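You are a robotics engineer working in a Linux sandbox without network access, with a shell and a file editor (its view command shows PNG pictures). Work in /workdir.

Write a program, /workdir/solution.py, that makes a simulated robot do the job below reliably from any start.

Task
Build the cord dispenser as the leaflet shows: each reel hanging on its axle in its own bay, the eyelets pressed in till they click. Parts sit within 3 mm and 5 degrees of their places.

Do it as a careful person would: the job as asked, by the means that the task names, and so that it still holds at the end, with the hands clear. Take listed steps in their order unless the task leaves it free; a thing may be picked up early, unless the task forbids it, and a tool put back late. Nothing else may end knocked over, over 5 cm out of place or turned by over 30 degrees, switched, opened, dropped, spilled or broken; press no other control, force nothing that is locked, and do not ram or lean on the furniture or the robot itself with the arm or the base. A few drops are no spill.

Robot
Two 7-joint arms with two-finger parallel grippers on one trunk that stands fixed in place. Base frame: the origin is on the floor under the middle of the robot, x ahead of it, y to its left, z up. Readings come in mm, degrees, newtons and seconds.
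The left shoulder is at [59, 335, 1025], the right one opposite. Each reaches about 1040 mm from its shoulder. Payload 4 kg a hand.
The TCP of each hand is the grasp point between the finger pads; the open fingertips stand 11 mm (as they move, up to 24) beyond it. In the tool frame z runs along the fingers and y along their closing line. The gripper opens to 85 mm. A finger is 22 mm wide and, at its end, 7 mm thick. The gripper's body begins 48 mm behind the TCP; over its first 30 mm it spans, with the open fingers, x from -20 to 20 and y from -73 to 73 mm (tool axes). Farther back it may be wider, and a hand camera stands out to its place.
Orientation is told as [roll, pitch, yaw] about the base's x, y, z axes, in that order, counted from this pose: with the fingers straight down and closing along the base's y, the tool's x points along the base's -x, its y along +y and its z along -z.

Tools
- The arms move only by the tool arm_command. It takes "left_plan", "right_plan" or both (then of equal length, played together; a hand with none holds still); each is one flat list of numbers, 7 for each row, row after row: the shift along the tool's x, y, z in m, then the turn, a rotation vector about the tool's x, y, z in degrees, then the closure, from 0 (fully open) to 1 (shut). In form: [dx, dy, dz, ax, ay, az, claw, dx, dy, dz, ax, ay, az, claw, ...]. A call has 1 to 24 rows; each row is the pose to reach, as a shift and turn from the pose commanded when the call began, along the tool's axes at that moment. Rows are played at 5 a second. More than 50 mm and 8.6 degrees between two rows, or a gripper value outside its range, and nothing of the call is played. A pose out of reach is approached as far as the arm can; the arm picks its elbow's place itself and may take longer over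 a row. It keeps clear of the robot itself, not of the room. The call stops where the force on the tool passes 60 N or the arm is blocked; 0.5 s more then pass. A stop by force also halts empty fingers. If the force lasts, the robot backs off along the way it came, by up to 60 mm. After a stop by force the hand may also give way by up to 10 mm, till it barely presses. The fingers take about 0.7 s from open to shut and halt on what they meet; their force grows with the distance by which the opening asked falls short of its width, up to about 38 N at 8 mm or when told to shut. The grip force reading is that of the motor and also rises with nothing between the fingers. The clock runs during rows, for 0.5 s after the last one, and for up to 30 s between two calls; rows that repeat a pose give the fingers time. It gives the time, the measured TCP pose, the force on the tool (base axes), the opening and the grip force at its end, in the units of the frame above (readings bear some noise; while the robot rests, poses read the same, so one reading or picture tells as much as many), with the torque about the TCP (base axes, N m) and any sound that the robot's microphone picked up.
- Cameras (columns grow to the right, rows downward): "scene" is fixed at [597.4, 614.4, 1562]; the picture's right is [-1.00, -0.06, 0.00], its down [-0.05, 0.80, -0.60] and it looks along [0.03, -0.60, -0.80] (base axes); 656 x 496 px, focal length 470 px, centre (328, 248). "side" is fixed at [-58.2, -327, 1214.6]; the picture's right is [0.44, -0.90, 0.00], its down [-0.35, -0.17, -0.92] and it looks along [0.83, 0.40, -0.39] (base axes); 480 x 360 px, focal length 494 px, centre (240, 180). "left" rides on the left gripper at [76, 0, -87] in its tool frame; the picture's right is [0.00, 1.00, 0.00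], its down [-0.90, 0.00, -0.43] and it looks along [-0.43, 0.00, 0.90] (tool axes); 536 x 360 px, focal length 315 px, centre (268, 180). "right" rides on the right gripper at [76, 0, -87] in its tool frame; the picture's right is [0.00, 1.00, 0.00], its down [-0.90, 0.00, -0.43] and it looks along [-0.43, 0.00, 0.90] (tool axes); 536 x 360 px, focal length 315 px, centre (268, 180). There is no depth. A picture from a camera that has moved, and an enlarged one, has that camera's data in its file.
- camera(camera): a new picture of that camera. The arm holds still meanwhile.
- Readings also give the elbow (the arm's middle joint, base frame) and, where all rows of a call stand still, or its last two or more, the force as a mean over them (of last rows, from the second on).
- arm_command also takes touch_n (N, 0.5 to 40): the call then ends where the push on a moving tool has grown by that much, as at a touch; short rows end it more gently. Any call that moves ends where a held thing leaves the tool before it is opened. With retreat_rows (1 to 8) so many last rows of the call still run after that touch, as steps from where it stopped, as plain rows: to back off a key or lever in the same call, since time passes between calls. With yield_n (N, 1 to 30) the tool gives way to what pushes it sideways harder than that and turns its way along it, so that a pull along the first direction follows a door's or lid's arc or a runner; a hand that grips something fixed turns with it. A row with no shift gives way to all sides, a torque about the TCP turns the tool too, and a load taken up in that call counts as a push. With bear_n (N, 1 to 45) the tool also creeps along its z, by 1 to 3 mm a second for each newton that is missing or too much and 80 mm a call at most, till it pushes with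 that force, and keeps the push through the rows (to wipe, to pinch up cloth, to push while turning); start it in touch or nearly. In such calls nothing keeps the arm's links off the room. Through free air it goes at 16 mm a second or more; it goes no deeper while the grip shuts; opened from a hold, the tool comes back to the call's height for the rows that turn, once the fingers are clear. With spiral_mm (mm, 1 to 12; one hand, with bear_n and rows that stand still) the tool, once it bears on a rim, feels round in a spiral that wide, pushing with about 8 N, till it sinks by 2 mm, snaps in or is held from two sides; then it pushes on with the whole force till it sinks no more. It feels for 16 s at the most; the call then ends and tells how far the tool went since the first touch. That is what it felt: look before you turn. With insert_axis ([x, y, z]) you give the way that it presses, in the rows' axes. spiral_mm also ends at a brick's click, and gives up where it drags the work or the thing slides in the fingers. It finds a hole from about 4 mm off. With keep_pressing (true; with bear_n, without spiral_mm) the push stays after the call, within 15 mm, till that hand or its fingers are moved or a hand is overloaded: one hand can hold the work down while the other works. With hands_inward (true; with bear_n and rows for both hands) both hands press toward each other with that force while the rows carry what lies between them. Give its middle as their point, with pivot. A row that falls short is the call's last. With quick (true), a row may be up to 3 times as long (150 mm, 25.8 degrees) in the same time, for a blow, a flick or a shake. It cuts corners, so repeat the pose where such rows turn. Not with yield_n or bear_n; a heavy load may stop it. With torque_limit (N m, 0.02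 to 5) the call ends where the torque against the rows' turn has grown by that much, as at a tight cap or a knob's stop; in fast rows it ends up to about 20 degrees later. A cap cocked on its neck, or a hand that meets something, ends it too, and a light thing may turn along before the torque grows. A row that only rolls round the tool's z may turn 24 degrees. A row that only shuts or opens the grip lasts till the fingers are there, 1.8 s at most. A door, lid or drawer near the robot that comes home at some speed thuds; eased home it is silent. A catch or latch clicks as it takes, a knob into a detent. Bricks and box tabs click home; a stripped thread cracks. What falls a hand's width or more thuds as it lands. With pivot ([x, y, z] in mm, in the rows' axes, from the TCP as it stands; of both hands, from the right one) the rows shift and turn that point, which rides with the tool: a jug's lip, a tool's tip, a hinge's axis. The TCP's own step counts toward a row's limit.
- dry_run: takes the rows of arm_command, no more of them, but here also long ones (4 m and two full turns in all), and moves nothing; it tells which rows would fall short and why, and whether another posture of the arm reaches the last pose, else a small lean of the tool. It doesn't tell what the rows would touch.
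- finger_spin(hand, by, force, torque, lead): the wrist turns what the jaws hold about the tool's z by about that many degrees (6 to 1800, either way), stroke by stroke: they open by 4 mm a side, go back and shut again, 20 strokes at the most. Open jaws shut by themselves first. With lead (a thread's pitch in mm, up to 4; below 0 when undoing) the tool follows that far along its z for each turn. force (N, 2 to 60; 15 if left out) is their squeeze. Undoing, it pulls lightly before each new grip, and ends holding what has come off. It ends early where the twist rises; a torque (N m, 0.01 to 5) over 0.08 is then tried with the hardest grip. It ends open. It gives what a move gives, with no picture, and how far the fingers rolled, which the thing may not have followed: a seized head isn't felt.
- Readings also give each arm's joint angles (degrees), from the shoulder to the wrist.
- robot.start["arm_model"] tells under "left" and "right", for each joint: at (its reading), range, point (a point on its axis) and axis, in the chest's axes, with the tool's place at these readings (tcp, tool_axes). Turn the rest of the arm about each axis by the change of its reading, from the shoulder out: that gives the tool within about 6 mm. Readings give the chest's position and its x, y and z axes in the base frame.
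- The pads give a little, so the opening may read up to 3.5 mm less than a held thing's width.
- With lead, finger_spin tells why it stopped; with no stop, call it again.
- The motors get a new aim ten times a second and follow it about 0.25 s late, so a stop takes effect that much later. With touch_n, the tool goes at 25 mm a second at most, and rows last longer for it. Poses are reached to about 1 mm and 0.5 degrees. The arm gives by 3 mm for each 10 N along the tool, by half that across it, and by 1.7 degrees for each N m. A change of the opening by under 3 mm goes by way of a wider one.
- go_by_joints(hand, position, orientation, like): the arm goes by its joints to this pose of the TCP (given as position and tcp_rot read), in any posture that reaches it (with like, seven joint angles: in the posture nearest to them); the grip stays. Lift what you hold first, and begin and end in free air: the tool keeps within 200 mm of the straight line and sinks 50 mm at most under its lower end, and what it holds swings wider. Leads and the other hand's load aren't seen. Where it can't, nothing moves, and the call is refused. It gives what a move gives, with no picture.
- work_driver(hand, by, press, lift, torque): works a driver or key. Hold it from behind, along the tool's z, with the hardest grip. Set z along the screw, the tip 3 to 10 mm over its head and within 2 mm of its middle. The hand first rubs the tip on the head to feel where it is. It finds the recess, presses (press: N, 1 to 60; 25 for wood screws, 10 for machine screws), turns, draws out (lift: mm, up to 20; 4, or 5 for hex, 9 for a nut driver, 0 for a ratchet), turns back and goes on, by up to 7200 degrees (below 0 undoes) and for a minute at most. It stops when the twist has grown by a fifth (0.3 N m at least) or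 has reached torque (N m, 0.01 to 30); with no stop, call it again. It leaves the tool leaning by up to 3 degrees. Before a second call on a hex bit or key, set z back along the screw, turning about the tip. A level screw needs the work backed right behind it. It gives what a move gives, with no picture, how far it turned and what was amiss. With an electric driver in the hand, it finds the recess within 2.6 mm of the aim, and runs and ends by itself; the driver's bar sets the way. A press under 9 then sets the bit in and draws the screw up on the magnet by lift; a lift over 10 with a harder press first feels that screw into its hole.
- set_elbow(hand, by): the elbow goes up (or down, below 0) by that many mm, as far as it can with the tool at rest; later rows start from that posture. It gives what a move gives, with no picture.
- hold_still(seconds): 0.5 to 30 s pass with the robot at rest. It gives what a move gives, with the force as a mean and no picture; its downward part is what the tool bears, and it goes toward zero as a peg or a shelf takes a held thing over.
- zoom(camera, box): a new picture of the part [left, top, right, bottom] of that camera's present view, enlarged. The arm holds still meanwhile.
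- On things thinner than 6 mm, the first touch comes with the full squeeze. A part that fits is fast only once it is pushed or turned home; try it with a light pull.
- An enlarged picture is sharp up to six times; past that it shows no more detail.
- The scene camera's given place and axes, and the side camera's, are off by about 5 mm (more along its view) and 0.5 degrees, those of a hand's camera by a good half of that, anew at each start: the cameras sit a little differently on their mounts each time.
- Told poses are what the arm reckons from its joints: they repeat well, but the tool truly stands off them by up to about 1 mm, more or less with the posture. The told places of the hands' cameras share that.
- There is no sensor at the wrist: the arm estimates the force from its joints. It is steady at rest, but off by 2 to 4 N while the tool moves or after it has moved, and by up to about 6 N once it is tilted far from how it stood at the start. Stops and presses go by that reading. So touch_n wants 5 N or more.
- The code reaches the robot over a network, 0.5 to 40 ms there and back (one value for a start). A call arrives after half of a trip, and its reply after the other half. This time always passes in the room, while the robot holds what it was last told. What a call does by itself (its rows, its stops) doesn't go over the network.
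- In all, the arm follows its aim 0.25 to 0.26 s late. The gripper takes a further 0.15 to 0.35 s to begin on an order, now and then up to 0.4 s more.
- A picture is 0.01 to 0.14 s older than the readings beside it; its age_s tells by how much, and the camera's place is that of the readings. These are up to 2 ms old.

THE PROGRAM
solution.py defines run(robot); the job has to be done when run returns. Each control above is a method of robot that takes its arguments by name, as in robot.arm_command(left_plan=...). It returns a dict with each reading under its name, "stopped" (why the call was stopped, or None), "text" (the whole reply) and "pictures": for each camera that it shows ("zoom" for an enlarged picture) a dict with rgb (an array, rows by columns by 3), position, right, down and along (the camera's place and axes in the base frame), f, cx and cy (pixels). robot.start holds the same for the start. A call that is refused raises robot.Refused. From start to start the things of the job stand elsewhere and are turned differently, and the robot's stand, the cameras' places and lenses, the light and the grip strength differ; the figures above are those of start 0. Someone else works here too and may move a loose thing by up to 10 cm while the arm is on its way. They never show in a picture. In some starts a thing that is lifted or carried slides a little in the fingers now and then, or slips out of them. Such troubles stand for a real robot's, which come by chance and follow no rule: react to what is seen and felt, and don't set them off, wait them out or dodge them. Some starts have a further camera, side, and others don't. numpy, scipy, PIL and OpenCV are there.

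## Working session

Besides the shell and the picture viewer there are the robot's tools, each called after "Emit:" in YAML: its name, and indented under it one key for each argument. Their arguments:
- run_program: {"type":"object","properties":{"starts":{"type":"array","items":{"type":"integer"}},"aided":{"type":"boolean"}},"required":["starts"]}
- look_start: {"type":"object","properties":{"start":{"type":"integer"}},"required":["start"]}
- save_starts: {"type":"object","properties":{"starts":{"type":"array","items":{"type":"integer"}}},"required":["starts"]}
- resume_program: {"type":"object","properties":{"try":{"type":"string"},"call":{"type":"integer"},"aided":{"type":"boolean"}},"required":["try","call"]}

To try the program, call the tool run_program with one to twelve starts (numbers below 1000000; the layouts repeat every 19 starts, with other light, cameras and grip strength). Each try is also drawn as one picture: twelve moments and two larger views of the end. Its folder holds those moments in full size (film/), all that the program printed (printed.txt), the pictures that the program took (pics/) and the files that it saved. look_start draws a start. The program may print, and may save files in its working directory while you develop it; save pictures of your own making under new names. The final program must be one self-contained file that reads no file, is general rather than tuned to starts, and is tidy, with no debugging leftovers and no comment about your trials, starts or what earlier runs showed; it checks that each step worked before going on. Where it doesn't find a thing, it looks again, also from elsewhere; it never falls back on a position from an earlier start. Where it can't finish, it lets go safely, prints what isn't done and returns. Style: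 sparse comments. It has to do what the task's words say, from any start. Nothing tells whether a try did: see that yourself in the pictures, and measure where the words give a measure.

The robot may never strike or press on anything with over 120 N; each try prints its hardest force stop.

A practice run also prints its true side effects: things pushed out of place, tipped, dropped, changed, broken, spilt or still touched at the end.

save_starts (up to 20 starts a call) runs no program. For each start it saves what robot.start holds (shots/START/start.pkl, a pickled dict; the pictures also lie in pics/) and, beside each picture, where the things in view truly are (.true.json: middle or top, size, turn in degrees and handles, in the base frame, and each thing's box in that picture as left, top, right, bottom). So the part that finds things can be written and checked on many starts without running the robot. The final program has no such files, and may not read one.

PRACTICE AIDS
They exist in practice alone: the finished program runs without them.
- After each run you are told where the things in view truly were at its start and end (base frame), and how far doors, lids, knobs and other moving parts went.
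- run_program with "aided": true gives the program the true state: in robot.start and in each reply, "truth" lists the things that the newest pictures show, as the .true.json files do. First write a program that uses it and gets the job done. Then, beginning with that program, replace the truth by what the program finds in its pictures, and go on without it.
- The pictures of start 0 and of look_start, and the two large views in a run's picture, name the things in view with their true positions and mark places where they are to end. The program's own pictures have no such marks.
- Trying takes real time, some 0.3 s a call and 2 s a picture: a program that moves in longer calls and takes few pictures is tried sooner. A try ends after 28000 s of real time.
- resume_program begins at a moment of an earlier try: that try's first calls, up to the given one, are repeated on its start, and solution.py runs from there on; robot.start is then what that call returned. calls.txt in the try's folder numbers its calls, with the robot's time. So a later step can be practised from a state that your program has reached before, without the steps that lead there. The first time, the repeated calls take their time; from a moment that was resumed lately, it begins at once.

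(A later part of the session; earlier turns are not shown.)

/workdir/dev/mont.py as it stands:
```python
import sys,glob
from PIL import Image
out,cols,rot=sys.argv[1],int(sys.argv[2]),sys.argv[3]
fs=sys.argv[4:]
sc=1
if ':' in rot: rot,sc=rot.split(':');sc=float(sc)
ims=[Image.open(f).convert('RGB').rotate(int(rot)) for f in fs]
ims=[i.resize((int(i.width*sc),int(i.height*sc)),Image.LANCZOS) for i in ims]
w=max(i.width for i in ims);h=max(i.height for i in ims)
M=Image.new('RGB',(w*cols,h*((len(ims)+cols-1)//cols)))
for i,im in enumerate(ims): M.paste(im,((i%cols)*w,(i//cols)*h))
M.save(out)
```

Emit:
run_program:
  starts: [0]
  aided: true

```text
start 0: the program ran to its end; ended at 68 s after 64 calls; force stops 0; side effects: none; picture: runs/005_start0/film.png
truly, at the start (base frame, mm): dispenser base middle [717.0, 20.0, 750.0], turned -87.0 degrees; side cheek middle [617.0, 215.0, 775.0], turned -102.0 degrees; side cheek middle [611.0, 274.0, 775.0], turned -87.0 degrees; side cheek middle [861.0, 216.0, 775.0], turned -83.0 degrees; side cheek middle [864.0, 268.0, 775.0], turned -96.0 degrees; steel axle middle [623.0, -275.0, 761.0], turned -176.0 degrees; red reel middle [638.0, -178.0, 776.0], turned -177.0 degrees; steel axle middle [678.0, -271.0, 761.0], turned -176.0 degrees; yellow reel middle [722.0, -173.0, 776.0], turned -177.0 degrees; steel axle middle [733.0, -267.0, 761.0], turned -176.0 degrees; blue reel middle [553.0, -183.0, 776.0], turned -177.0 degrees; guide rail middle [528.0, 57.0, 759.0], turned -94.0 degrees; tie rail middle [582.0, 53.0, 757.0], turned -94.0 degrees; cord eyelet middle [649.0, 411.0, 755.0], turned -115.0 degrees; cord eyelet middle [695.0, 391.0, 755.0], turned -115.0 degrees; cord eyelet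 middle [740.0, 370.0, 755.0], turned -115.0 degrees
truly, at the end (base frame, mm): dispenser base middle [717.0, 20.0, 750.0], turned -87.0 degrees; side cheek middle [617.0, 215.0, 775.0], turned -102.0 degrees; side cheek middle [611.0, 274.0, 775.0], turned -87.0 degrees; side cheek middle [861.0, 216.0, 775.0], turned -83.0 degrees; side cheek middle [864.0, 268.0, 775.0], turned -96.0 degrees; steel axle middle [623.0, -275.0, 761.0], turned -176.0 degrees; red reel middle [638.0, -178.0, 776.0], turned -177.0 degrees; steel axle middle [678.0, -271.0, 761.0], turned -176.0 degrees; yellow reel middle [722.0, -173.0, 776.0], turned -177.0 degrees; steel axle middle [733.0, -267.0, 761.0], turned -176.0 degrees; blue reel middle [553.0, -183.0, 776.0], turned -177.0 degrees; guide rail middle [528.0, 57.0, 759.0], turned -94.0 degrees; tie rail middle [582.0, 53.0, 757.0], turned -94.0 degrees; cord eyelet middle [649.0, 411.0, 755.0], turned -115.0 degrees; cord eyelet middle [695.0, 391.0, 755.0], turned -115.0 degrees; cord eyelet middle [740.0, 370.0, 755.0], turned -115.0 degrees
.1]
   err [ 0.34  0.4  -0.04] [-0.18 -0.    0.12] [-0.9, -0.5, 0.1]
   err [ 0.34  0.3  -0.04] [ 0.36 -0.    0.17] [-1.1, -0.7, 0.1]
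   err [-0.56 -0.7   0.06] [-0.18  0.   -0.38] [-0.8, -0.3, -0.1]
cam [ 75.25   0.05 -86.62] [-431.96   -0.61  901.86] [   0.1  1000.03    0.66]
6 725.6591010644416 [24.5, 65.1, -29.0, 18.9, 26.2, 98.5, 101.6]
   err [-0.1 -1.1 -0.8] [ 0.07  0.35 -0.2 ] [0.3, 1.5, 0.9]
   err [-0.6 -0.3  0.8] [ 0.07 -0.21 -0.2 ] [0.9, 0.0, 1.1]
   err [ 0.1 -0.5  0.3] [-0.21 -0.07  0.1 ] [0.9, 0.5, 1.8]
   err [ 0.1  0.5 -0.1] [-0.21 -0.07  0.1 ] [0.6, 0.5, 1.7]
cam [ 75.95  -0.6  -86.97] [-431.21   -1.42  902.26] [   0.65 1000.01    1.91]
8 739.6722091312326 [18.6, 70.3, -28.8, 2.0, 14.0, 102.2, 66.3]
   err [-1.3   0.93 -0.78] [-0.1  -0.1   0.23] [0.3, 1.8, 0.6]
   err [-0.9  -0.27 -0.28] [-0.2  -0.29 -0.22] [0.2, 1.4, 1.2]
TEXT ['left hand out of reach, approached as far as the arm can: row 1 (row 1: joint 4 at its end (1 is at the shoulder); short by 3.0 mm and 1.0 degrees)']
   err [-0.9  -0.17 -0.28] [-0.2  -0.19 -0.25] [0.2, 1.4, 1.2]
   err [-1.    0.43 -0.68] [ 0.1  -0.29  0.18] [0.8, 2.0, 2.0]
cam [ 76.65  -1.37 -87.01] [-429.36   -0.69  903.18] [   0.4  1000.02    0.87]
10 681.7568514206461 [-1.7, 61.9, -32.6, 44.7, 4.4, 71.2, 75.1]
   err [-0.6   0.67 -0.15] [0.1 0.  0.3] [0.0, 1.2, 1.5]
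   err [ 1.   -0.43  0.25] [ 0.1 -0.  -0.3] [0.0, 1.1, 1.2]
   err [-0.1   0.67 -0.05] [0.1 0.  0.3] [-0.4, 0.9, 1.0]
   err [-0.1  -0.33 -0.45] [-0.3  -0.09 -0.16] [-0.7, 1.1, 1.1]
cam [ 76.4   -0.46 -87.21] [-430.26   -1.01  902.71] [  -0.13 1000.01    1.07]
0 85.3 0.0 [600.3, 379.8, 998.7]
0 85.3 0.1 [600.3, 379.7, 998.8]
0.5 42.8 0.1 [600.3, 379.8, 998.8]
0.75 20.9 0.0 [600.3, 379.8, 998.8]
1 0.0 30.6 [600.3, 379.8, 998.8]
time_s: 52.7
left_position: [559.3, 100.6, 999.9]
left_tcp_rot: [0.0, 0.0, -0.2]
left_contact_force: [0.3, 1.2, 0.7]
left_moment: [-0.11, -0.02, 0.04]
left_finger_gap: 0.0
left_grip_force: 30.7
left_joint angles: [3.4, 41.8, -45.2, 65.0, 28.4, 83.6, 136.6]
left_elbow: [336.9, 321.0, 1340.9]
right_position: [434.0, -118.7, 1126.7]
right_tcp_rot: [-0.1, -49.9, 59.8]
right_contact_force: [0.2, -0.1, 0.7]
right_moment: [-0.13, -0.1, 0.24]
right_finger_gap: 85.3
right_grip_force: 0.0
right_joint angles: [-64.3, 46.0, -118.0, 115.7, 43.4, 40.4, 174.9]
right_elbow: [176.0, -606.0, 1321.2]
chest position: [-0.0, 0.1, 1024.7]
chest axes: [[1.0, 0.0, 0.0], [0.0, 1.0, 0.0], [0.0, 0.0, 1.0]]
1 0.0
0.6 34.0
0 85.3
1 0.0
0.6 34.0
0 85.3
```

```bash
cd /workdir; d=$(ls -d runs/*|tail -1); head -38 $d/printed.txt; python3 dev/mont.py pics/a.png 4 180:0.9 $d/f[0-4].png $d/g?.png $d/c8.png
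```

```text
0 718.7168914113539 [21.5, 62.4, -30.1, 25.7, 26.5, 95.0, 145.9]
   err [-0.2 -0.7 -0.6] [0.1 0.  0. ] [-0.5, -0.1, 0.4]
   err [0.  0.8 0.8] [0. 0. 0.] [-0.1, 0.6, 0.3]
   err [ 0.2 -0.1 -0.3] [0. 0. 0.] [-0.1, 0.5, 0.0]
   err [ 0.2  0.  -0.1] [0. 0. 0.] [-0.1, 0.4, 0.0]
cam [ 75.6  -0.2 -87.1] [-431.8   -0.7  902. ] [  -0.3 1000.     0.6]
2 568.4142296080238 [12.2, 48.0, -33.0, 79.7, 48.0, 49.1, 118.2]
   err [0.15 0.2  0.49] [-0.  -0.  -0.2] [2.1, -1.2, -0.3]
   err [-0.15  0.1  -0.51] [0.  0.  0.3] [1.2, -1.3, 0.0]
   err [ 0.35 -0.9  -0.31] [-0.  -0.  -0.2] [1.2, -1.7, -0.7]
   err [-0.05  0.3  -0.21] [0.  0.  0.3] [0.4, -1.8, -0.8]
cam [ 75.27   0.13 -86.46] [-431.5    -1.24  902.08] [  -0.7  1000.01    1.11]
4 503.6428460883451 [20.2, 29.1, -35.1, 94.9, 46.2, 52.3, 103.8]
   err [-0.76  0.3   0.26] [-0.18 -0.1   0.12] [-0.6, -0.6, -0.1]
   err [ 0.34  0.4  -0.04] [-0.18 -0.    0.12] [-0.9, -0.5, 0.1]
   err [ 0.34  0.3  -0.04] [ 0.36 -0.    0.17] [-1.1, -0.7, 0.1]
   err [-0.56 -0.7   0.06] [-0.18  0.   -0.38] [-0.8, -0.3, -0.1]
cam [ 75.25   0.05 -86.62] [-431.96   -0.61  901.86] [   0.1  1000.03    0.66]
6 725.6591010644416 [24.5, 65.1, -29.0, 18.9, 26.2, 98.5, 101.6]
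   err [-0.1 -1.1 -0.8] [ 0.07  0.35 -0.2 ] [0.3, 1.5, 0.9]
   err [-0.6 -0.3  0.8] [ 0.07 -0.21 -0.2 ] [0.9, 0.0, 1.1]
   err [ 0.1 -0.5  0.3] [-0.21 -0.07  0.1 ] [0.9, 0.5, 1.8]
   err [ 0.1  0.5 -0.1] [-0.21 -0.07  0.1 ] [0.6, 0.5, 1.7]
cam [ 75.95  -0.6  -86.97] [-431.21   -1.42  902.26] [   0.65 1000.01    1.91]
8 739.6722091312326 [18.6, 70.3, -28.8, 2.0, 14.0, 102.2, 66.3]
   err [-1.3   0.93 -0.78] [-0.1  -0.1   0.23] [0.3, 1.8, 0.6]
   err [-0.9  -0.27 -0.28] [-0.2  -0.29 -0.22] [0.2, 1.4, 1.2]
TEXT ['left hand out of reach, approached as far as the arm can: row 1 (row 1: joint 4 at its end (1 is at the shoulder); short by 3.0 mm and 1.0 degrees)']
   err [-0.9  -0.17 -0.28] [-0.2  -0.19 -0.25] [0.2, 1.4, 1.2]
   err [-1.    0.43 -0.68] [ 0.1  -0.29  0.18] [0.8, 2.0, 2.0]
cam [ 76.65  -1.37 -87.01] [-429.36   -0.69  903.18] [   0.4  1000.02    0.87]
10 681.7568514206461 [-1.7, 61.9, -32.6, 44.7, 4.4, 71.2, 75.1]
   err [-0.6   0.67 -0.15] [0.1 0.  0.3] [0.0, 1.2, 1.5]
   err [ 1.   -0.43  0.25] [ 0.1 -0.  -0.3] [0.0, 1.1, 1.2]
   err [-0.1   0.67 -0.05] [0.1 0.  0.3] [-0.4, 0.9, 1.0]
   err [-0.1  -0.33 -0.45] [-0.3  -0.09 -0.16] [-0.7, 1.1, 1.1]
cam [ 76.4   -0.46 -87.21] [-430.26   -1.01  902.71] [  -0.13 1000.01    1.07]
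0 85.3 0.0 [600.3, 379.8, 998.7]
```

View /workdir/pics/a.png

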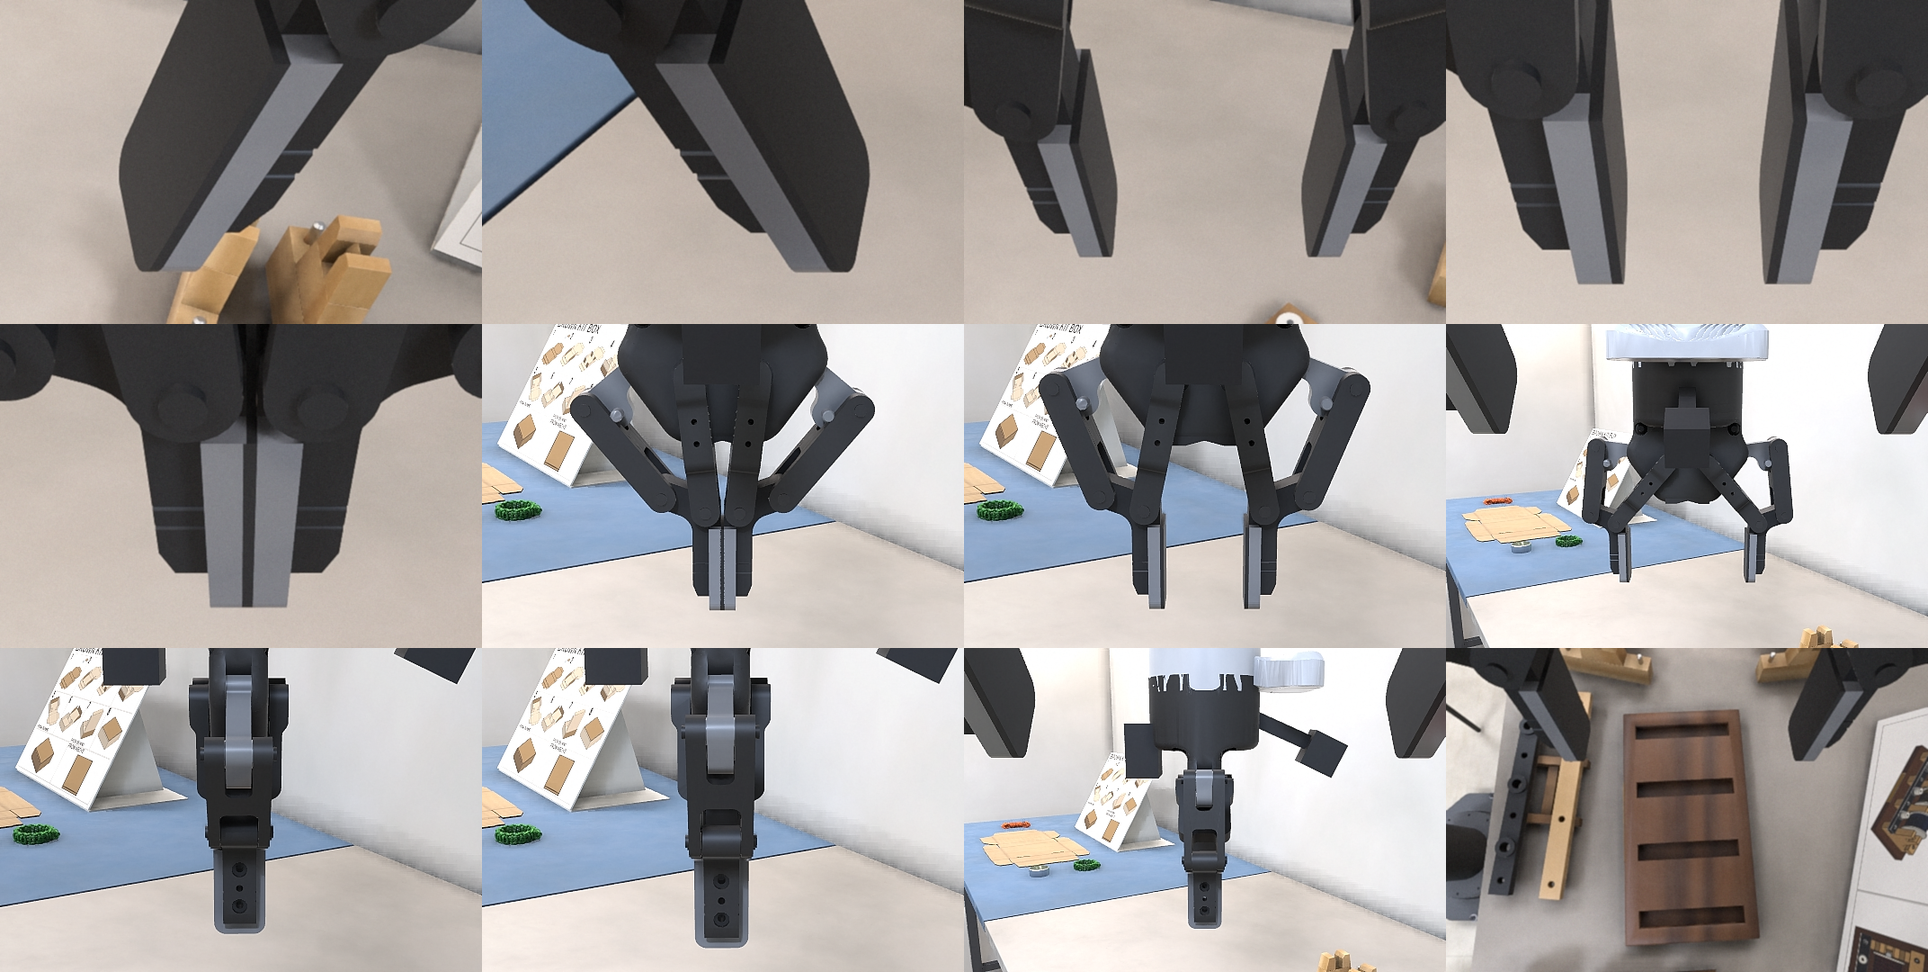

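```bash
cd /workdir; mkdir -p src; cat > src/10_geom.py <<'E'
"""Builds the cord dispenser: cheeks, tie rail, guide rail, eyelets, then the red, yellow and blue reel.

Lengths are in mm and angles in degrees. A pose is a 4 x 4 matrix in the robot's base frame.
"""
import itertools

import cv2
import numpy as np
from scipy import ndimage
from scipy.spatial import ConvexHull
from scipy.spatial.transform import Rotation

X, Y, Z = np.eye(3)
norm, inv = np.linalg.norm, np.linalg.inv


# ---------------------------------------------------------------- poses

def shift(x=0.0, y=0.0, z=0.0):
    pose = np.eye(4)
    pose[:3, 3] = x, y, z
    return pose


def turn(x=0.0, y=0.0, z=0.0):
    pose = np.eye(4)
    pose[:3, :3] = cv2.Rodrigues(np.radians([x, y, z]).astype(float))[0]
    return pose


def from_twist(twist):
    return shift(*twist[:3]) @ turn(*twist[3:])


def to_twist(pose):
    return np.r_[pose[:3, 3], Rotation.from_matrix(pose[:3, :3]).as_rotvec(degrees=True)]


def apply(pose, points):
    return np.asarray(points, float) @ pose[:3, :3].T + pose[:3, 3]


def place(pose):
    return pose[:3, 3].copy()


def heading(pose):
    """Turn about the vertical, told by the pose's y axis."""
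    return np.degrees(np.arctan2(-pose[0, 1], pose[1, 1]))


def level(point, yaw):
    return shift(*point) @ turn(z=yaw)


def wrap(angle, period=360.0):
    return (angle + period / 2) % period - period / 2


def unit(vectors):
    return vectors / np.maximum(norm(vectors, axis=-1, keepdims=True), 1e-9)

E
cat > src/20_shapes.py <<'E'

# ---------------------------------------------------------------- the parts' shapes

class Shape:
    """Edges to match in pictures, and convex solids that hide edges and block the hand."""

    def __init__(self, spacing):
        self.spacing = spacing
        self.points, self.tangents, self.trust = np.zeros((0, 3)), np.zeros((0, 3)), np.zeros(0)
        self.corners, self.solids, self.drums = np.zeros((0, 3)), [], []

    def _edge(self, points, tangents, trust):
        self.points = np.vstack([self.points, points])
        self.tangents = np.vstack([self.tangents, np.broadcast_to(tangents, points.shape)])
        self.trust = np.r_[self.trust, np.full(len(points), trust)]

    def line(self, a, b, trust=1.0):
        a, b = np.array(a, float), np.array(b, float)
        count = max(2, round(norm(b - a) / self.spacing))
        self._edge(a + np.outer((np.arange(count) + 0.75) / (count + 0.5), b - a), unit(b - a), trust)

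    def outline(self, corners, trust=1.0):
        for a, b in zip(corners, corners[1:] + corners[:1]):
            self.line(a, b, trust)

    @staticmethod
    def _spokes(axis, count):
        angle = np.linspace(0, 2 * np.pi, count, endpoint=False)
        return np.outer(np.cos(angle), np.roll(axis, 1)) + np.outer(np.sin(angle), np.roll(axis, 2))

    def circle(self, centre, axis, radius, trust=1.0):
        spokes = self._spokes(axis, max(12, 2 * round(np.pi * radius / self.spacing)))
        self._edge(centre + radius * spokes, np.cross(axis, spokes), trust)

    def solid(self, corners):
        self.corners = np.vstack([self.corners, corners])
        self.solids.append(np.unique(ConvexHull(corners).equations.round(5), axis=0))

    def box(self, xs, ys, zs):
        self.solid(list(itertools.product(xs, ys, zs)))

    def drum(self, centre, axis, radius, length, trust=1.0, rims=(-1, 1)):
        centre = np.array(centre, float)
        self.solid(np.vstack([centre + end * length / 2 * axis + radius * self._spokes(axis, 20)
                              for end in (-1, 1)]))
        count = max(2, round(length / self.spacing))
        along = ((np.arange(count) + 0.75) / (count + 0.5) - 0.5) * length
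        self.drums.append((centre + np.outer(along, axis), axis, radius, trust))
        for end in rims:
            self.circle(centre + end * length / 2 * axis, axis, radius, trust)

    def edges(self, eye):
        """Points, tangents and trust of the edges that can be seen from eye."""
        found = [(self.points, self.tangents, self.trust)]
        for spine, axis, radius, trust in self.drums:
            out = eye - spine[0] - axis * ((eye - spine[0]) @ axis)
            near = radius / max(norm(out), 1e-9)
            if near < 0.6:
                for side in (-1, 1):
                    spoke = near * unit(out) + side * np.sqrt(1 - near ** 2) * np.cross(axis, unit(out))
                    found.append((spine + radius * spoke, np.tile(axis, (len(spine), 1)),
                                  np.full(len(spine), trust)))
        points, tangents, trust = (np.concatenate(column) for column in zip(*found))
        seen = ~self.hides(points, eye, -0.15)
        return points[seen], tangents[seen], trust[seen]

    def hides(self, points, eye, margin):
        hidden = np.zeros(len(points), bool)
        for planes in self.solids:
            depth = points @ planes[:, :3].T + planes[:, 3] - margin
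            rate = (eye - points) @ planes[:, :3].T + 1e-9
            cross = -depth / rate
            enter = np.where(rate < 0, cross, 0).max(1, initial=0)
            leave = np.where(rate > 0, cross, 1).min(1, initial=1)
            hidden |= enter < leave
        return hidden

    def distance(self, points):
        return np.min([(points @ planes[:, :3].T + planes[:, 3]).max(1) for planes in self.solids], 0)


def rectangle(x, y, z, at=0.0):
    return [(-x, at - y, z), (x, at - y, z), (x, at + y, z), (-x, at + y, z)]

E
cat > src/30_fit.py <<'E'

# ---------------------------------------------------------------- matching shapes to pictures

def camera_pose(picture):
    pose = shift(*picture["position"])
    u, _, vt = np.linalg.svd(np.column_stack([picture[k] for k in ("right", "down", "along")]))
    pose[:3, :3] = u @ vt
    return pose


class View:
    """A picture, its camera's pose, and the (shape, pose) pairs that stand before the lens."""

    def __init__(self, picture, pose, screens=()):
        self.rgb = np.asarray(picture["rgb"])
        self.image = cv2.GaussianBlur(np.log(self.rgb.astype(np.float32) + 40) * 130, (0, 0), 0.8)
        self.pose, self.screens = pose, list(screens)
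        self.f, self.centre = picture["f"], np.array([picture["cx"], picture["cy"]]) - 0.5
        self.size = np.array(self.rgb.shape[1::-1])

    def project(self, points):
        local = (points - self.pose[:3, 3]) @ self.pose[:3, :3]
        return self.centre + self.f * local[..., :2] / np.maximum(local[..., 2:], 1.0)

    def shows(self, pixels, border=3):
        return ((pixels > border) & (pixels < self.size - 1 - border)).all(-1)

    def hidden(self, points, others=()):
        hidden = np.zeros(len(points), bool)
        for shape, pose in [*self.screens, *others]:
            back = inv(pose)
            hidden |= shape.hides(apply(back, points), apply(back, place(self.pose)), 0.3)
        return hidden

    def steps(self, pixels, along, reach):
        """Offsets and strengths of the four strongest colour steps across each edge point."""
        across = np.column_stack([-along[:, 1], along[:, 0]])
        offsets = np.arange(-reach - 2, reach + 3)
        profile = 0
        for slide in (-2, -1, 0, 1, 2):
            at = ((pixels + slide * along)[:, None] + offsets[:, None] * across[:, None]).astype(np.float32)
            profile = profile + cv2.remap(self.image, at, None, cv2.INTER_LINEAR,
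                                          borderMode=cv2.BORDER_REPLICATE) / 5
        change = (profile[:, 2:] - profile[:, :-2]) / 2
        grey = change.mean(2)
        slope = np.sqrt(grey ** 2 + 3 * ((change - grey[..., None]) ** 2).sum(2))
        before, here, after = slope[:, :-2], slope[:, 1:-1], slope[:, 2:]
        strength = np.where((here >= before) & (here > after) & (here > 1.2), here, 0)
        exact = offsets[2:-2] + 0.5 * (after - before) / np.maximum(2 * here - before - after, 1e-3)
        best = np.argsort(-strength, 1)[:, :4]
        strength = np.take_along_axis(strength, best, 1)
        return np.where(strength > 0, np.take_along_axis(exact, best, 1), 1e3), strength


class Match:
    """The edges of a shape at a pose, paired with the colour steps near them in one view."""

    def __init__(self, view, shape, pose, reach, others):
        eye = place(view.pose)
        local, tangents, trust = shape.edges(apply(inv(pose), eye))
        points = apply(pose, local)
        pixels = view.project(points)
        along = view.project(apply(pose, local + tangents)) - pixels
        scale = view.f / np.maximum((points - eye) @ view.pose[:3, 2], 1.0)
        keep = view.shows(pixels) & (norm(along, axis=1) > 0.25 * scale) & ~view.hidden(points, others)
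        self.view, self.local, self.pixels = view, local[keep], pixels[keep]
        self.trust, self.scale = trust[keep], scale[keep]
        along = unit(along[keep])
        self.across = np.column_stack([-along[:, 1], along[:, 0]])
        if keep.any():
            span = int(np.clip(reach * np.median(self.scale), 3, 70))
            self.offsets, strength = view.steps(self.pixels, along, span)
            self.merit = strength ** 2 / (strength ** 2 + 9) * np.sqrt(
                strength / np.maximum(strength.max(1, keepdims=True), 1e-6))

    def drift(self, pose):
        return ((self.view.project(apply(pose, self.local)) - self.pixels) * self.across).sum(1)

    def misses(self, pose, slack):
        """For each point, the way in mm to its likeliest step and how well that step agrees."""
        miss = (self.offsets - self.drift(pose)[:, None]) / self.scale[:, None]
        slack = np.maximum(slack, 0.8 / self.scale) + 0.5 * (1 - self.trust)
        agree = self.merit * np.exp(-0.5 * (miss / slack[:, None]) ** 2)
        best = agree.argmax(1)[:, None]
        return np.take_along_axis(miss, best, 1)[:, 0], np.take_along_axis(agree, best, 1)[:, 0]


NUDGES = [from_twist(row) for row in 0.01 * np.eye(6)]


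def fit(views, shape, pose, freedom, reach=5.0, others=()):
    """Moves a pose till the shape's edges lie on the pictures'. Returns it with a score from 0 to 1.

    freedom tells how far the pose may plausibly be off, along and about its own axes.
    """
    start, stiffness = pose, np.diag(1 / np.maximum(freedom, 1e-4) ** 2)
    score = 0.0
    for slack in np.geomspace(reach / 2, 0.2, 5 if reach > 3 else 3):
        matches = [Match(view, shape, pose, 2.5 * slack, others) for view in views]
        matches = [m for m in matches if len(m.local) > 5]
        if not matches:
            return start, 0.0
        trust = np.concatenate([m.trust for m in matches])
        noise = np.concatenate([np.hypot(slack, 0.7 / m.scale) for m in matches])
        slopes = np.vstack([np.column_stack([m.drift(pose @ nudge) for nudge in NUDGES])
                            / (0.01 * m.scale[:, None]) for m in matches])
        for _ in range(4):
            miss, agree = (np.concatenate(c) for c in zip(*(m.misses(pose, slack) for m in matches)))
            weighted = slopes.T * (agree * trust / noise ** 2)
            pull = weighted @ miss - stiffness @ to_twist(inv(start) @ pose)
            pose = pose @ from_twist(np.linalg.solve(weighted @ slopes + stiffness, pull))
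        score = agree @ trust / (trust.sum() + 3)
    return pose, score

E
cat > dev/common.py <<'E'
import glob,pickle,sys,time,os,json
for _f in sorted(glob.glob('/workdir/src/*.py')): exec(compile(open(_f).read(),_f,'exec'))
np.set_printoptions(precision=2,suppress=True,linewidth=160)
def load(f): return pickle.load(open(f,'rb'))
def tcp(o,n):
    T=shift(*o[n+'_position']);T[:3,:3]=Rotation.from_euler('xyz',o[n+'_tcp_rot'],degrees=True).as_matrix()@np.diag([-1.,1,-1]);return T
def overlay(view,items,others=(),sc=2):
    im=cv2.resize(view.rgb,None,fx=sc,fy=sc,interpolation=cv2.INTER_CUBIC)
    for shape,pose in items:
        m=Match(view,shape,pose,1,others)
        if not len(m.local): continue
        _,a=m.misses(pose,0.2)
        for p,g in zip(m.pixels,a): cv2.circle(im,tuple(int(v) for v in ((p+.5)*sc-.5)*16),20,(0,255,0) if g>.4 else (255,0,0),-1,cv2.LINE_AA,4)
    return im
def mont(ims,cols,fn='/workdir/pics/a.png',sc=1):
    h=max(i.shape[0] for i in ims);w=max(i.shape[1] for i in ims)
    M=np.zeros((h*((len(ims)+cols-1)//cols),w*cols,3),np.uint8)
    for k,i in enumerate(ims): M[k//cols*h:k//cols*h+i.shape[0],k%cols*w:k%cols*w+i.shape[1]]=i
    if sc!=1:M=cv2.resize(M,None,fx=sc,fy=sc,interpolation=cv2.INTER_AREA)
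    cv2.imwrite(fn,M[...,::-1])
def fit_dims(make,p,free,obs,freedom,it=5,fl=0.3):
    """obs: list of [views,pose,others]"""
    p=dict(p)
    for k in range(it):
        sh=make(**p);rows=[];rhs=[];W=[];n=len(free)+6*len(obs)
        alt=[make(**{**p,f:p[f]+1e-4}) for f in free]
        for i,o in enumerate(obs):
            o[1],sc=fit(o[0],sh,o[1],freedom,4 if k==0 else 1.5,o[2])
            for v in o[0]:
                m=Match(v,sh,o[1],2.5,o[2]);miss,ag=m.misses(o[1],max(fl,1.0*.6**k))
                eye=apply(inv(o[1]),place(v.pose));J=np.zeros((len(miss),n));loc=m.local
                for j,a in enumerate(alt):
                    q=a.edges(eye)[0];D=norm(loc[:,None]-q[None],axis=2);m.local=np.where(D.min(1)[:,None]<.01,q[D.argmin(1)],loc)
                    J[:,j]=m.drift(o[1])/m.scale/1e-4
                m.local=loc
                for j in range(6): J[:,len(free)+6*i+j]=m.drift(o[1]@NUDGES[j])/m.scale/.01
                rows.append(J);rhs.append(miss);W.append(ag*m.trust/.04)
        J=np.vstack(rows);r=np.concatenate(rhs);W=np.concatenate(W)
        H=(J.T*W)@J+np.diag(np.r_[np.ones(len(free)),np.tile(1/np.maximum(freedom,1e-3)**2,len(obs))])
        d=np.linalg.solve(H,(J.T*W)@r);sd=np.sqrt(np.diag(inv(H)))
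        for j,f in enumerate(free):p[f]+=d[j]
        for i,o in enumerate(obs): o[1]=o[1]@from_twist(d[len(free)+6*i:][:6])
    print(', '.join(f'{f}={p[f]:.2f}({sd[j]:.2f})' for j,f in enumerate(free)),'rms',np.sqrt(W@np.minimum(r**2,9)/W.sum()))
    return p
E
cat > dev/dims.py <<'E'
exec(open('dev/common.py').read())
def V(f):
    p=load(f);return View(p,camera_pose(p))
D='runs/004_start0/'
def base(sx=55.3,sy=9.05,pitch=70,ox=70,oy=130,oz=19,fl=10):
    s=Shape(6.1)
    for k in(-1.5,-.5,.5,1.5): s.outline(rectangle(sx,sy,20,k*pitch))
    s.outline(rectangle(ox,oy,oz),.1)
    s.box((-69,69),(-129,129),(0,18));return s
def cheek(L=55,h=8.8,sh=29,tb=25.5,tt=17.3,top=70,nf=50.5,nw=5.7,cz=66,cw=9.2,px=45,pr=3.2,pt=41,pc=1,wt=65,ww=2,bz=1.5):
    s=Shape(4.1)
    half=[(L,bz),(L,sh),(tb,sh),(tt,top),(cw,top),(nw,cz),(nw,nf)]
    prof=half+[(-x,z) for x,z in half[::-1]]
    for y in(-h,h): s.outline([(x,y,z) for x,z in prof])
    for x,z in prof: s.line((x,-h,z),(x,h,z))
    s.box((-L,L),(-h,h),(bz,sh))
    xm=tb+(tt-tb)*(nf-sh)/(top-sh)
    s.solid([(x*e,y,z) for x,z in[(tb,sh-1),(xm,nf)] for e in(-1,1) for y in(-h,h)])
    s.box((-6,6),(-1,1),(nf-1,62))
    s.line((-nw,0,wt),(nw,0,wt))
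    for e in(-1,1):
        s.solid([(x*e,y,z) for x,z in[(xm,nf-1),(nw,nf-1)]+half[3:] for y in(-h,h)])
        s.drum((e*px,0,(sh+pt-pc)/2),Z,pr,pt-pc-sh,rims=());s.circle((e*px,0,pt),Z,pr-pc)
    return s
def dflt(f):
    import inspect;return {k:float(v.default) for k,v in inspect.signature(f).parameters.items()}
if __name__=='__main__':
  obs=[[[V(f'runs/005_start0/c{k}.pkl')],level((717,20,740),3),()] for k in(0,1,2,4,5,6,7,8,9,10)]
  p=fit_dims(base,dflt(base),['sx','sy','ox','oy'],obs,[3,3,3,1,1,1])
  for o in obs: print(to_twist(o[1]))
  ims=[overlay(obs[k][0][0],[(base(**p),obs[k][1])]) for k in(2,7)]
  A,B=level((617,215,740),-12),level((611,274,740),3);c=cheek()
  obs=[[[V(D+f+'.pkl')],P,ot] for f,P,ot in[('v8_1',A,()),('v5_0',A,()),('v5_0',B,()),('v7_0',A,()),('v7_0',B,()),('v8_0',B,[(c,A)])]]
  p=fit_dims(cheek,dflt(cheek),[k for k in dflt(cheek) if k not in('top','px')],obs,[3,3,3,.3,.3,.5])
  for o in obs: print(to_twist(o[1]))
  ims+=[overlay(obs[k][0][0],[(cheek(**p),obs[k][1])]) for k in(0,1)]
  mont([i[::-1,::-1] for i in ims],2,sc=.8)
E
time python3 dev/dims.py
```

```text
sx=55.18(0.02), sy=8.91(0.01), ox=69.90(0.03), oy=130.10(0.04) rms 0.29401075480183575
[718.26  18.97 741.23  -0.04   0.13   3.14]
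[718.05  19.01 741.77   0.06   0.04   3.15]
[717.68  18.71 741.54  -0.13  -0.03   3.13]
[718.25  19.48 741.16  -0.07   0.04   3.14]
[718.01  19.56 741.6    0.03  -0.11   3.24]
[718.34  19.28 741.22   0.33   0.34   3.26]
[718.25  19.16 741.55  -0.13   0.05   3.15]
[718.33  19.62 740.47   0.     0.35   3.15]
[718.3   19.24 742.29  -0.45   0.27   3.15]
[718.35  19.86 742.01  -0.72   0.18   3.09]
L=55.05(0.04), h=9.03(0.02), sh=30.04(0.08), tb=25.75(0.04), tt=16.96(0.03), nf=51.54(0.13), nw=5.58(0.03), cz=64.95(0.09), cw=8.43(0.04), pr=2.91(0.03), pt=40.82(0.08), pc=-0.03(0.04), wt=66.02(0.12), ww=2.00(1.00), bz=1.58(0.14) rms 0.11702216484966063
[618.75 213.91 741.42   0.29  -0.07 -11.4 ]
[619.04 214.76 742.13   0.22  -0.03 -11.5 ]
[612.38 273.85 742.43   0.32   0.08   3.02]
[617.03 214.78 742.15   0.07   0.06 -11.41]
[609.18 273.62 742.58  -0.07   0.39   3.03]
[612.04 273.29 741.07   0.33   0.01   3.16]
real	0m5.396s
user	0m5.429s
sys	0m0.243s
```

View /workdir/pics/a.png

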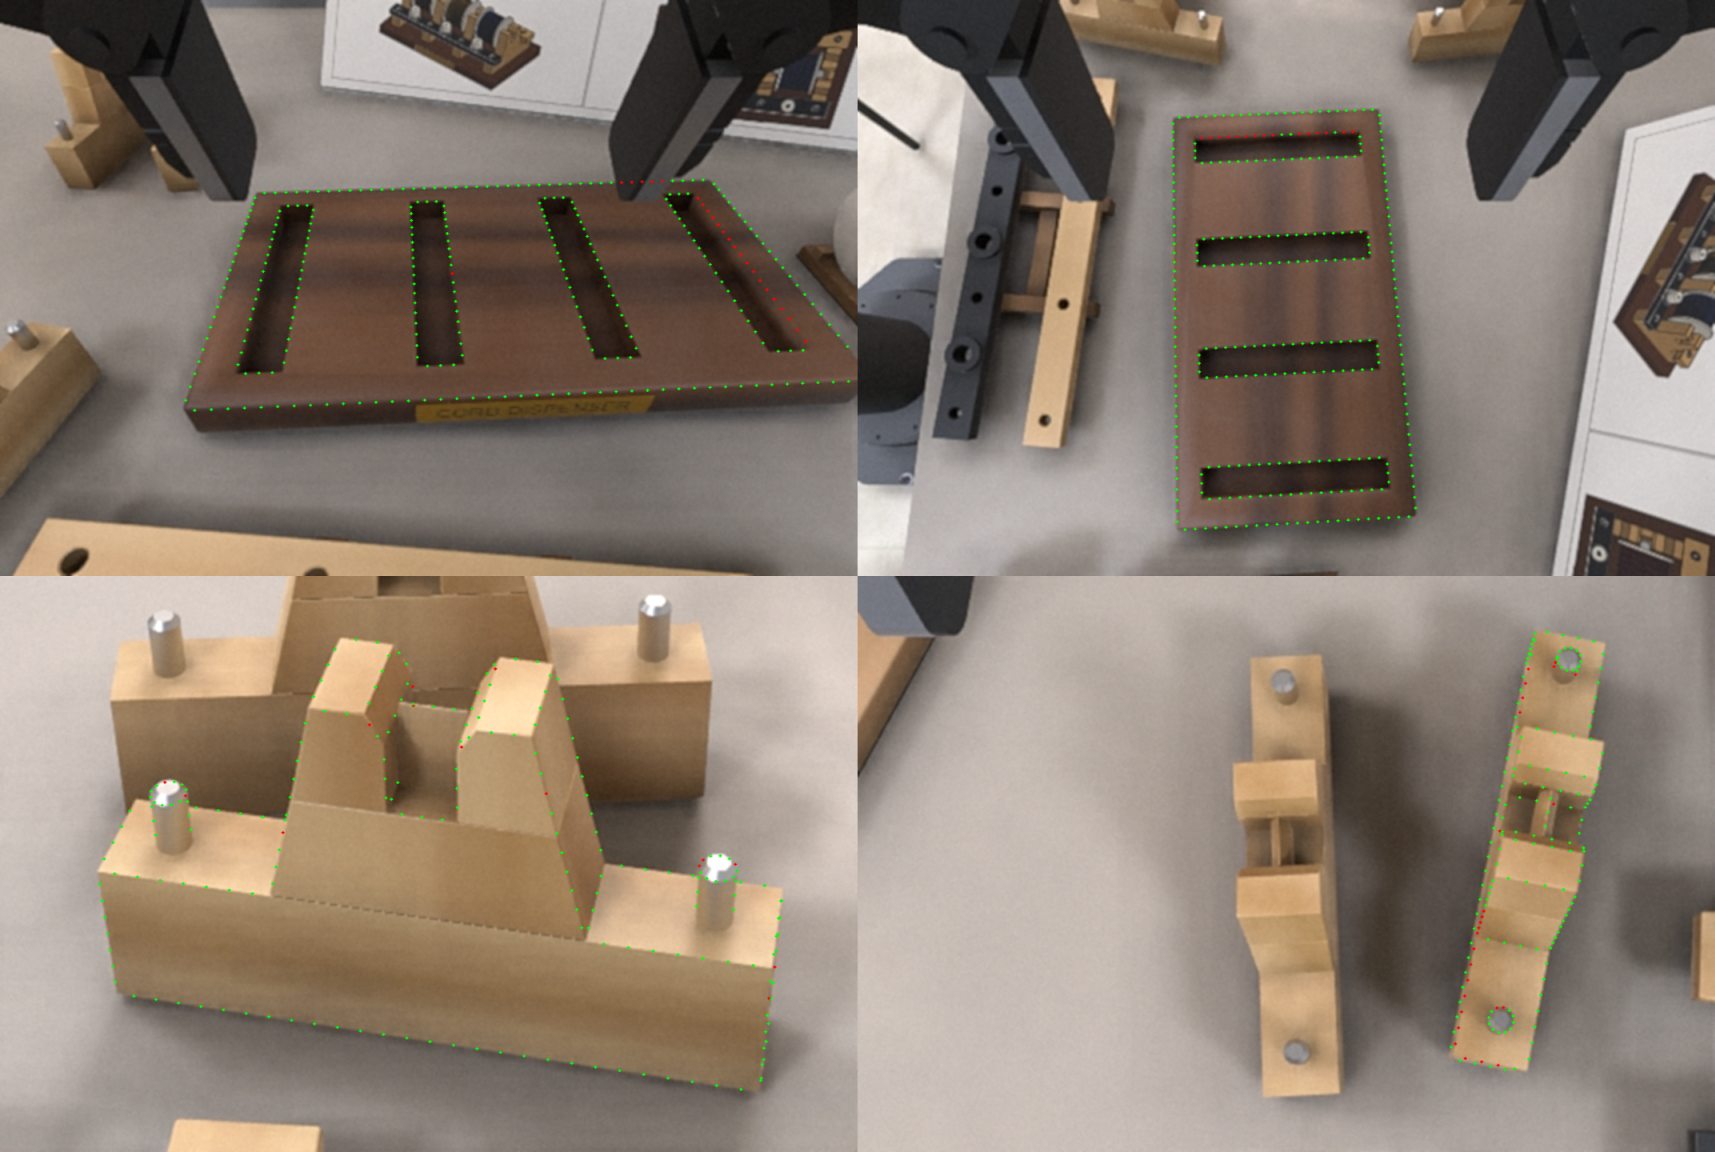

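```bash
cd /workdir; cat > dev/dims2.py <<'E'
__name__='x';exec(open('dev/dims.py').read())
def tip(g): return 11+np.sqrt(57.49**2-(g/2-5.7)**2)-44
def pads(gap=85.3,si=0.,gi=1.,go=7.5,L=37.5,w=11.,r=4.,dz=0.,sl=0.):
    s=Shape(1.6);t=tip(gap)+dz
    for e in(-1,1):
        y=lambda d,z=0:e*(gap/2+d+sl*z/37.5)
        for d in(gi,go): s.line((w,y(d),t-L),(w,y(d,L-r),t-r))
        s.line((w,y(gi),t-L),(w,y(go),t-L))
        q=(w-r+r*.5*3**.5,t-r+r*.5)
        s.line((q[0],y(gi,L),q[1]),(q[0],y(go,L),q[1]))
        if gap>5: s.line((-w,y(si),t-L),(-w,y(si,L-r),t-r))
    s.box((0,1),(0,1),(-200,-199))
    return s
LENS=shift(76,0,-87);a=np.arcsin(.4317);LENS[:3,:3]=np.array([[0,1,0],[-np.cos(a),0,-np.sin(a)],[-np.sin(a),0,np.cos(a)]]).T
F=[load(f'runs/005_start0/f{j}.pkl') for j in range(5)]
print(to_twist(inv(LENS)@inv(tcp(F[1]['o'],'left'))@camera_pose(F[1])))
vs=[View(p,LENS) for p in F];ims=[]
for ids,g in(((0,1),85.3),((2,),42.8),((3,),20.9),((4,),0)):
    obs=[[[vs[i] for i in ids],np.eye(4),()]]
    p=fit_dims(pads,{**dflt(pads),'gap':g},['si','gi','go','L','sl'],obs,[3,3,3,.5,.5,.5],fl=.15);print(g,to_twist(obs[0][1]))
    ims+=[overlay(vs[i],[(pads(**p),obs[0][1])]) for i in ids]
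    if g>80:P=p
mont([i[::-1,::-1] for i in ims[1:]],2,sc=.7)
sh=pads(**P);A=[]
for s in range(19):
    d=load(f'shots/{s}/start.pkl')
    for n in('left','right'):
        p=d['pictures'][n];v=View(p,LENS);T,sc=fit([v],sh,np.eye(4),[3,3,3,1,1,1],8)
        told=to_twist(inv(LENS)@inv(tcp(d,n))@camera_pose(p));got=to_twist(inv(LENS)@inv(T)@LENS)
        if s<5:print(s,n,told,got,round(sc,2),p['f'])
        A.append(np.r_[told,got])
A=np.array(A);print(A.mean(0),A.std(0),(A[:,:6]-A[:,6:]).std(0))
def rail(w=11,L=120,hr=3.8,zt=9.7):
    s=Shape(5.1);s.outline(rectangle(w,L,zt),.5);s.box((-10,10),(-119,119),(0,9))
    for k in(-105,-35,35,105): s.circle(np.array([0,k,10]),Z,hr)
    return s
def guide(w=11,L=120,hr=3.8,zt=9.7,br=10.6,ir=6):
    s=rail(w,L,hr,zt)
    for k in(-70,0,70): s.drum((0,k,12),Z,br,4,rims=(1,));s.circle(np.array([0,k,14]),Z,ir)
    return s
def reel(R=28,r=23.3,t=3,w=23,b=6):
    s=Shape(4.1);s.drum((0,0,0),Y,r,40,rims=())
    for e in(-1,1): s.drum((0,e*(w-t/2),0),Y,R,t);s.circle(np.array([0,e*w,0]),Y,b)
    return s
def axle(r=5,c=2,er=3.7,L=31.5):
    s=Shape(3.1);s.drum((0,0,0),Y,r,2*(L-c),rims=());s.drum((0,0,0),Y,er,2*L);return s
def eye(r=9,tr=8.2,hr=2.5,h=11.):
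    s=Shape(2.1);s.drum((0,0,(h-1)/2),Z,r,h-1,rims=(-1,));s.circle(np.array([0,0,h]),Z,tr);s.circle(np.array([0,0,h]),Z,hr);return s
ims=[]
for mk,fr,fs,P,free in[(rail,['w','L','hr'],['v4_1','v3_0'],level((582,53,752),-4),[3,3,3,.3,.3,.5]),(guide,['w','hr','br','ir'],['v4_1','v4_2','v3_1'],level((528,57,752),-4),[3,3,3,.3,.3,.5]),
  (reel,['r','t','w'],['v0_0','v2_0'],level((638,-180,776),3),[3,3,3,.3,0,.5]),(axle,['r','er','L'],['v0_1','v2_1'],level((678,-273,761),4),[3,3,.3,.3,0,.5]),(eye,['r','tr','hr','h'],['v8_2','v6_0'],level((696,390,755),0),[3,3,1,0,0,0])]:
    obs=[[[V(D+f+'.pkl')],P,()] for f in fs];p=fit_dims(mk,dflt(mk),fr,obs,free);print([to_twist(o[1]) for o in obs])
    ims.append(overlay(obs[0][0][0],[(mk(**p),obs[0][1])]))
mont([i[::-1,::-1] for i in ims[1:]],2,'pics/b.png',sc=.7)
E
time python3 dev/dims2.py
```

```text
Traceback (most recent call last):
  File "/workdir/dev/dims2.py", line 16, in <module>
    print(to_twist(inv(LENS)@inv(tcp(F[1]['o'],'left'))@camera_pose(F[1])))
                                 ~~~^^^^^^^^^^^^^^^^^^
  File "<string>", line 6, in tcp
KeyError: 'left_position'

real	0m0.582s
user	0m0.644s
sys	0m0.085s
```

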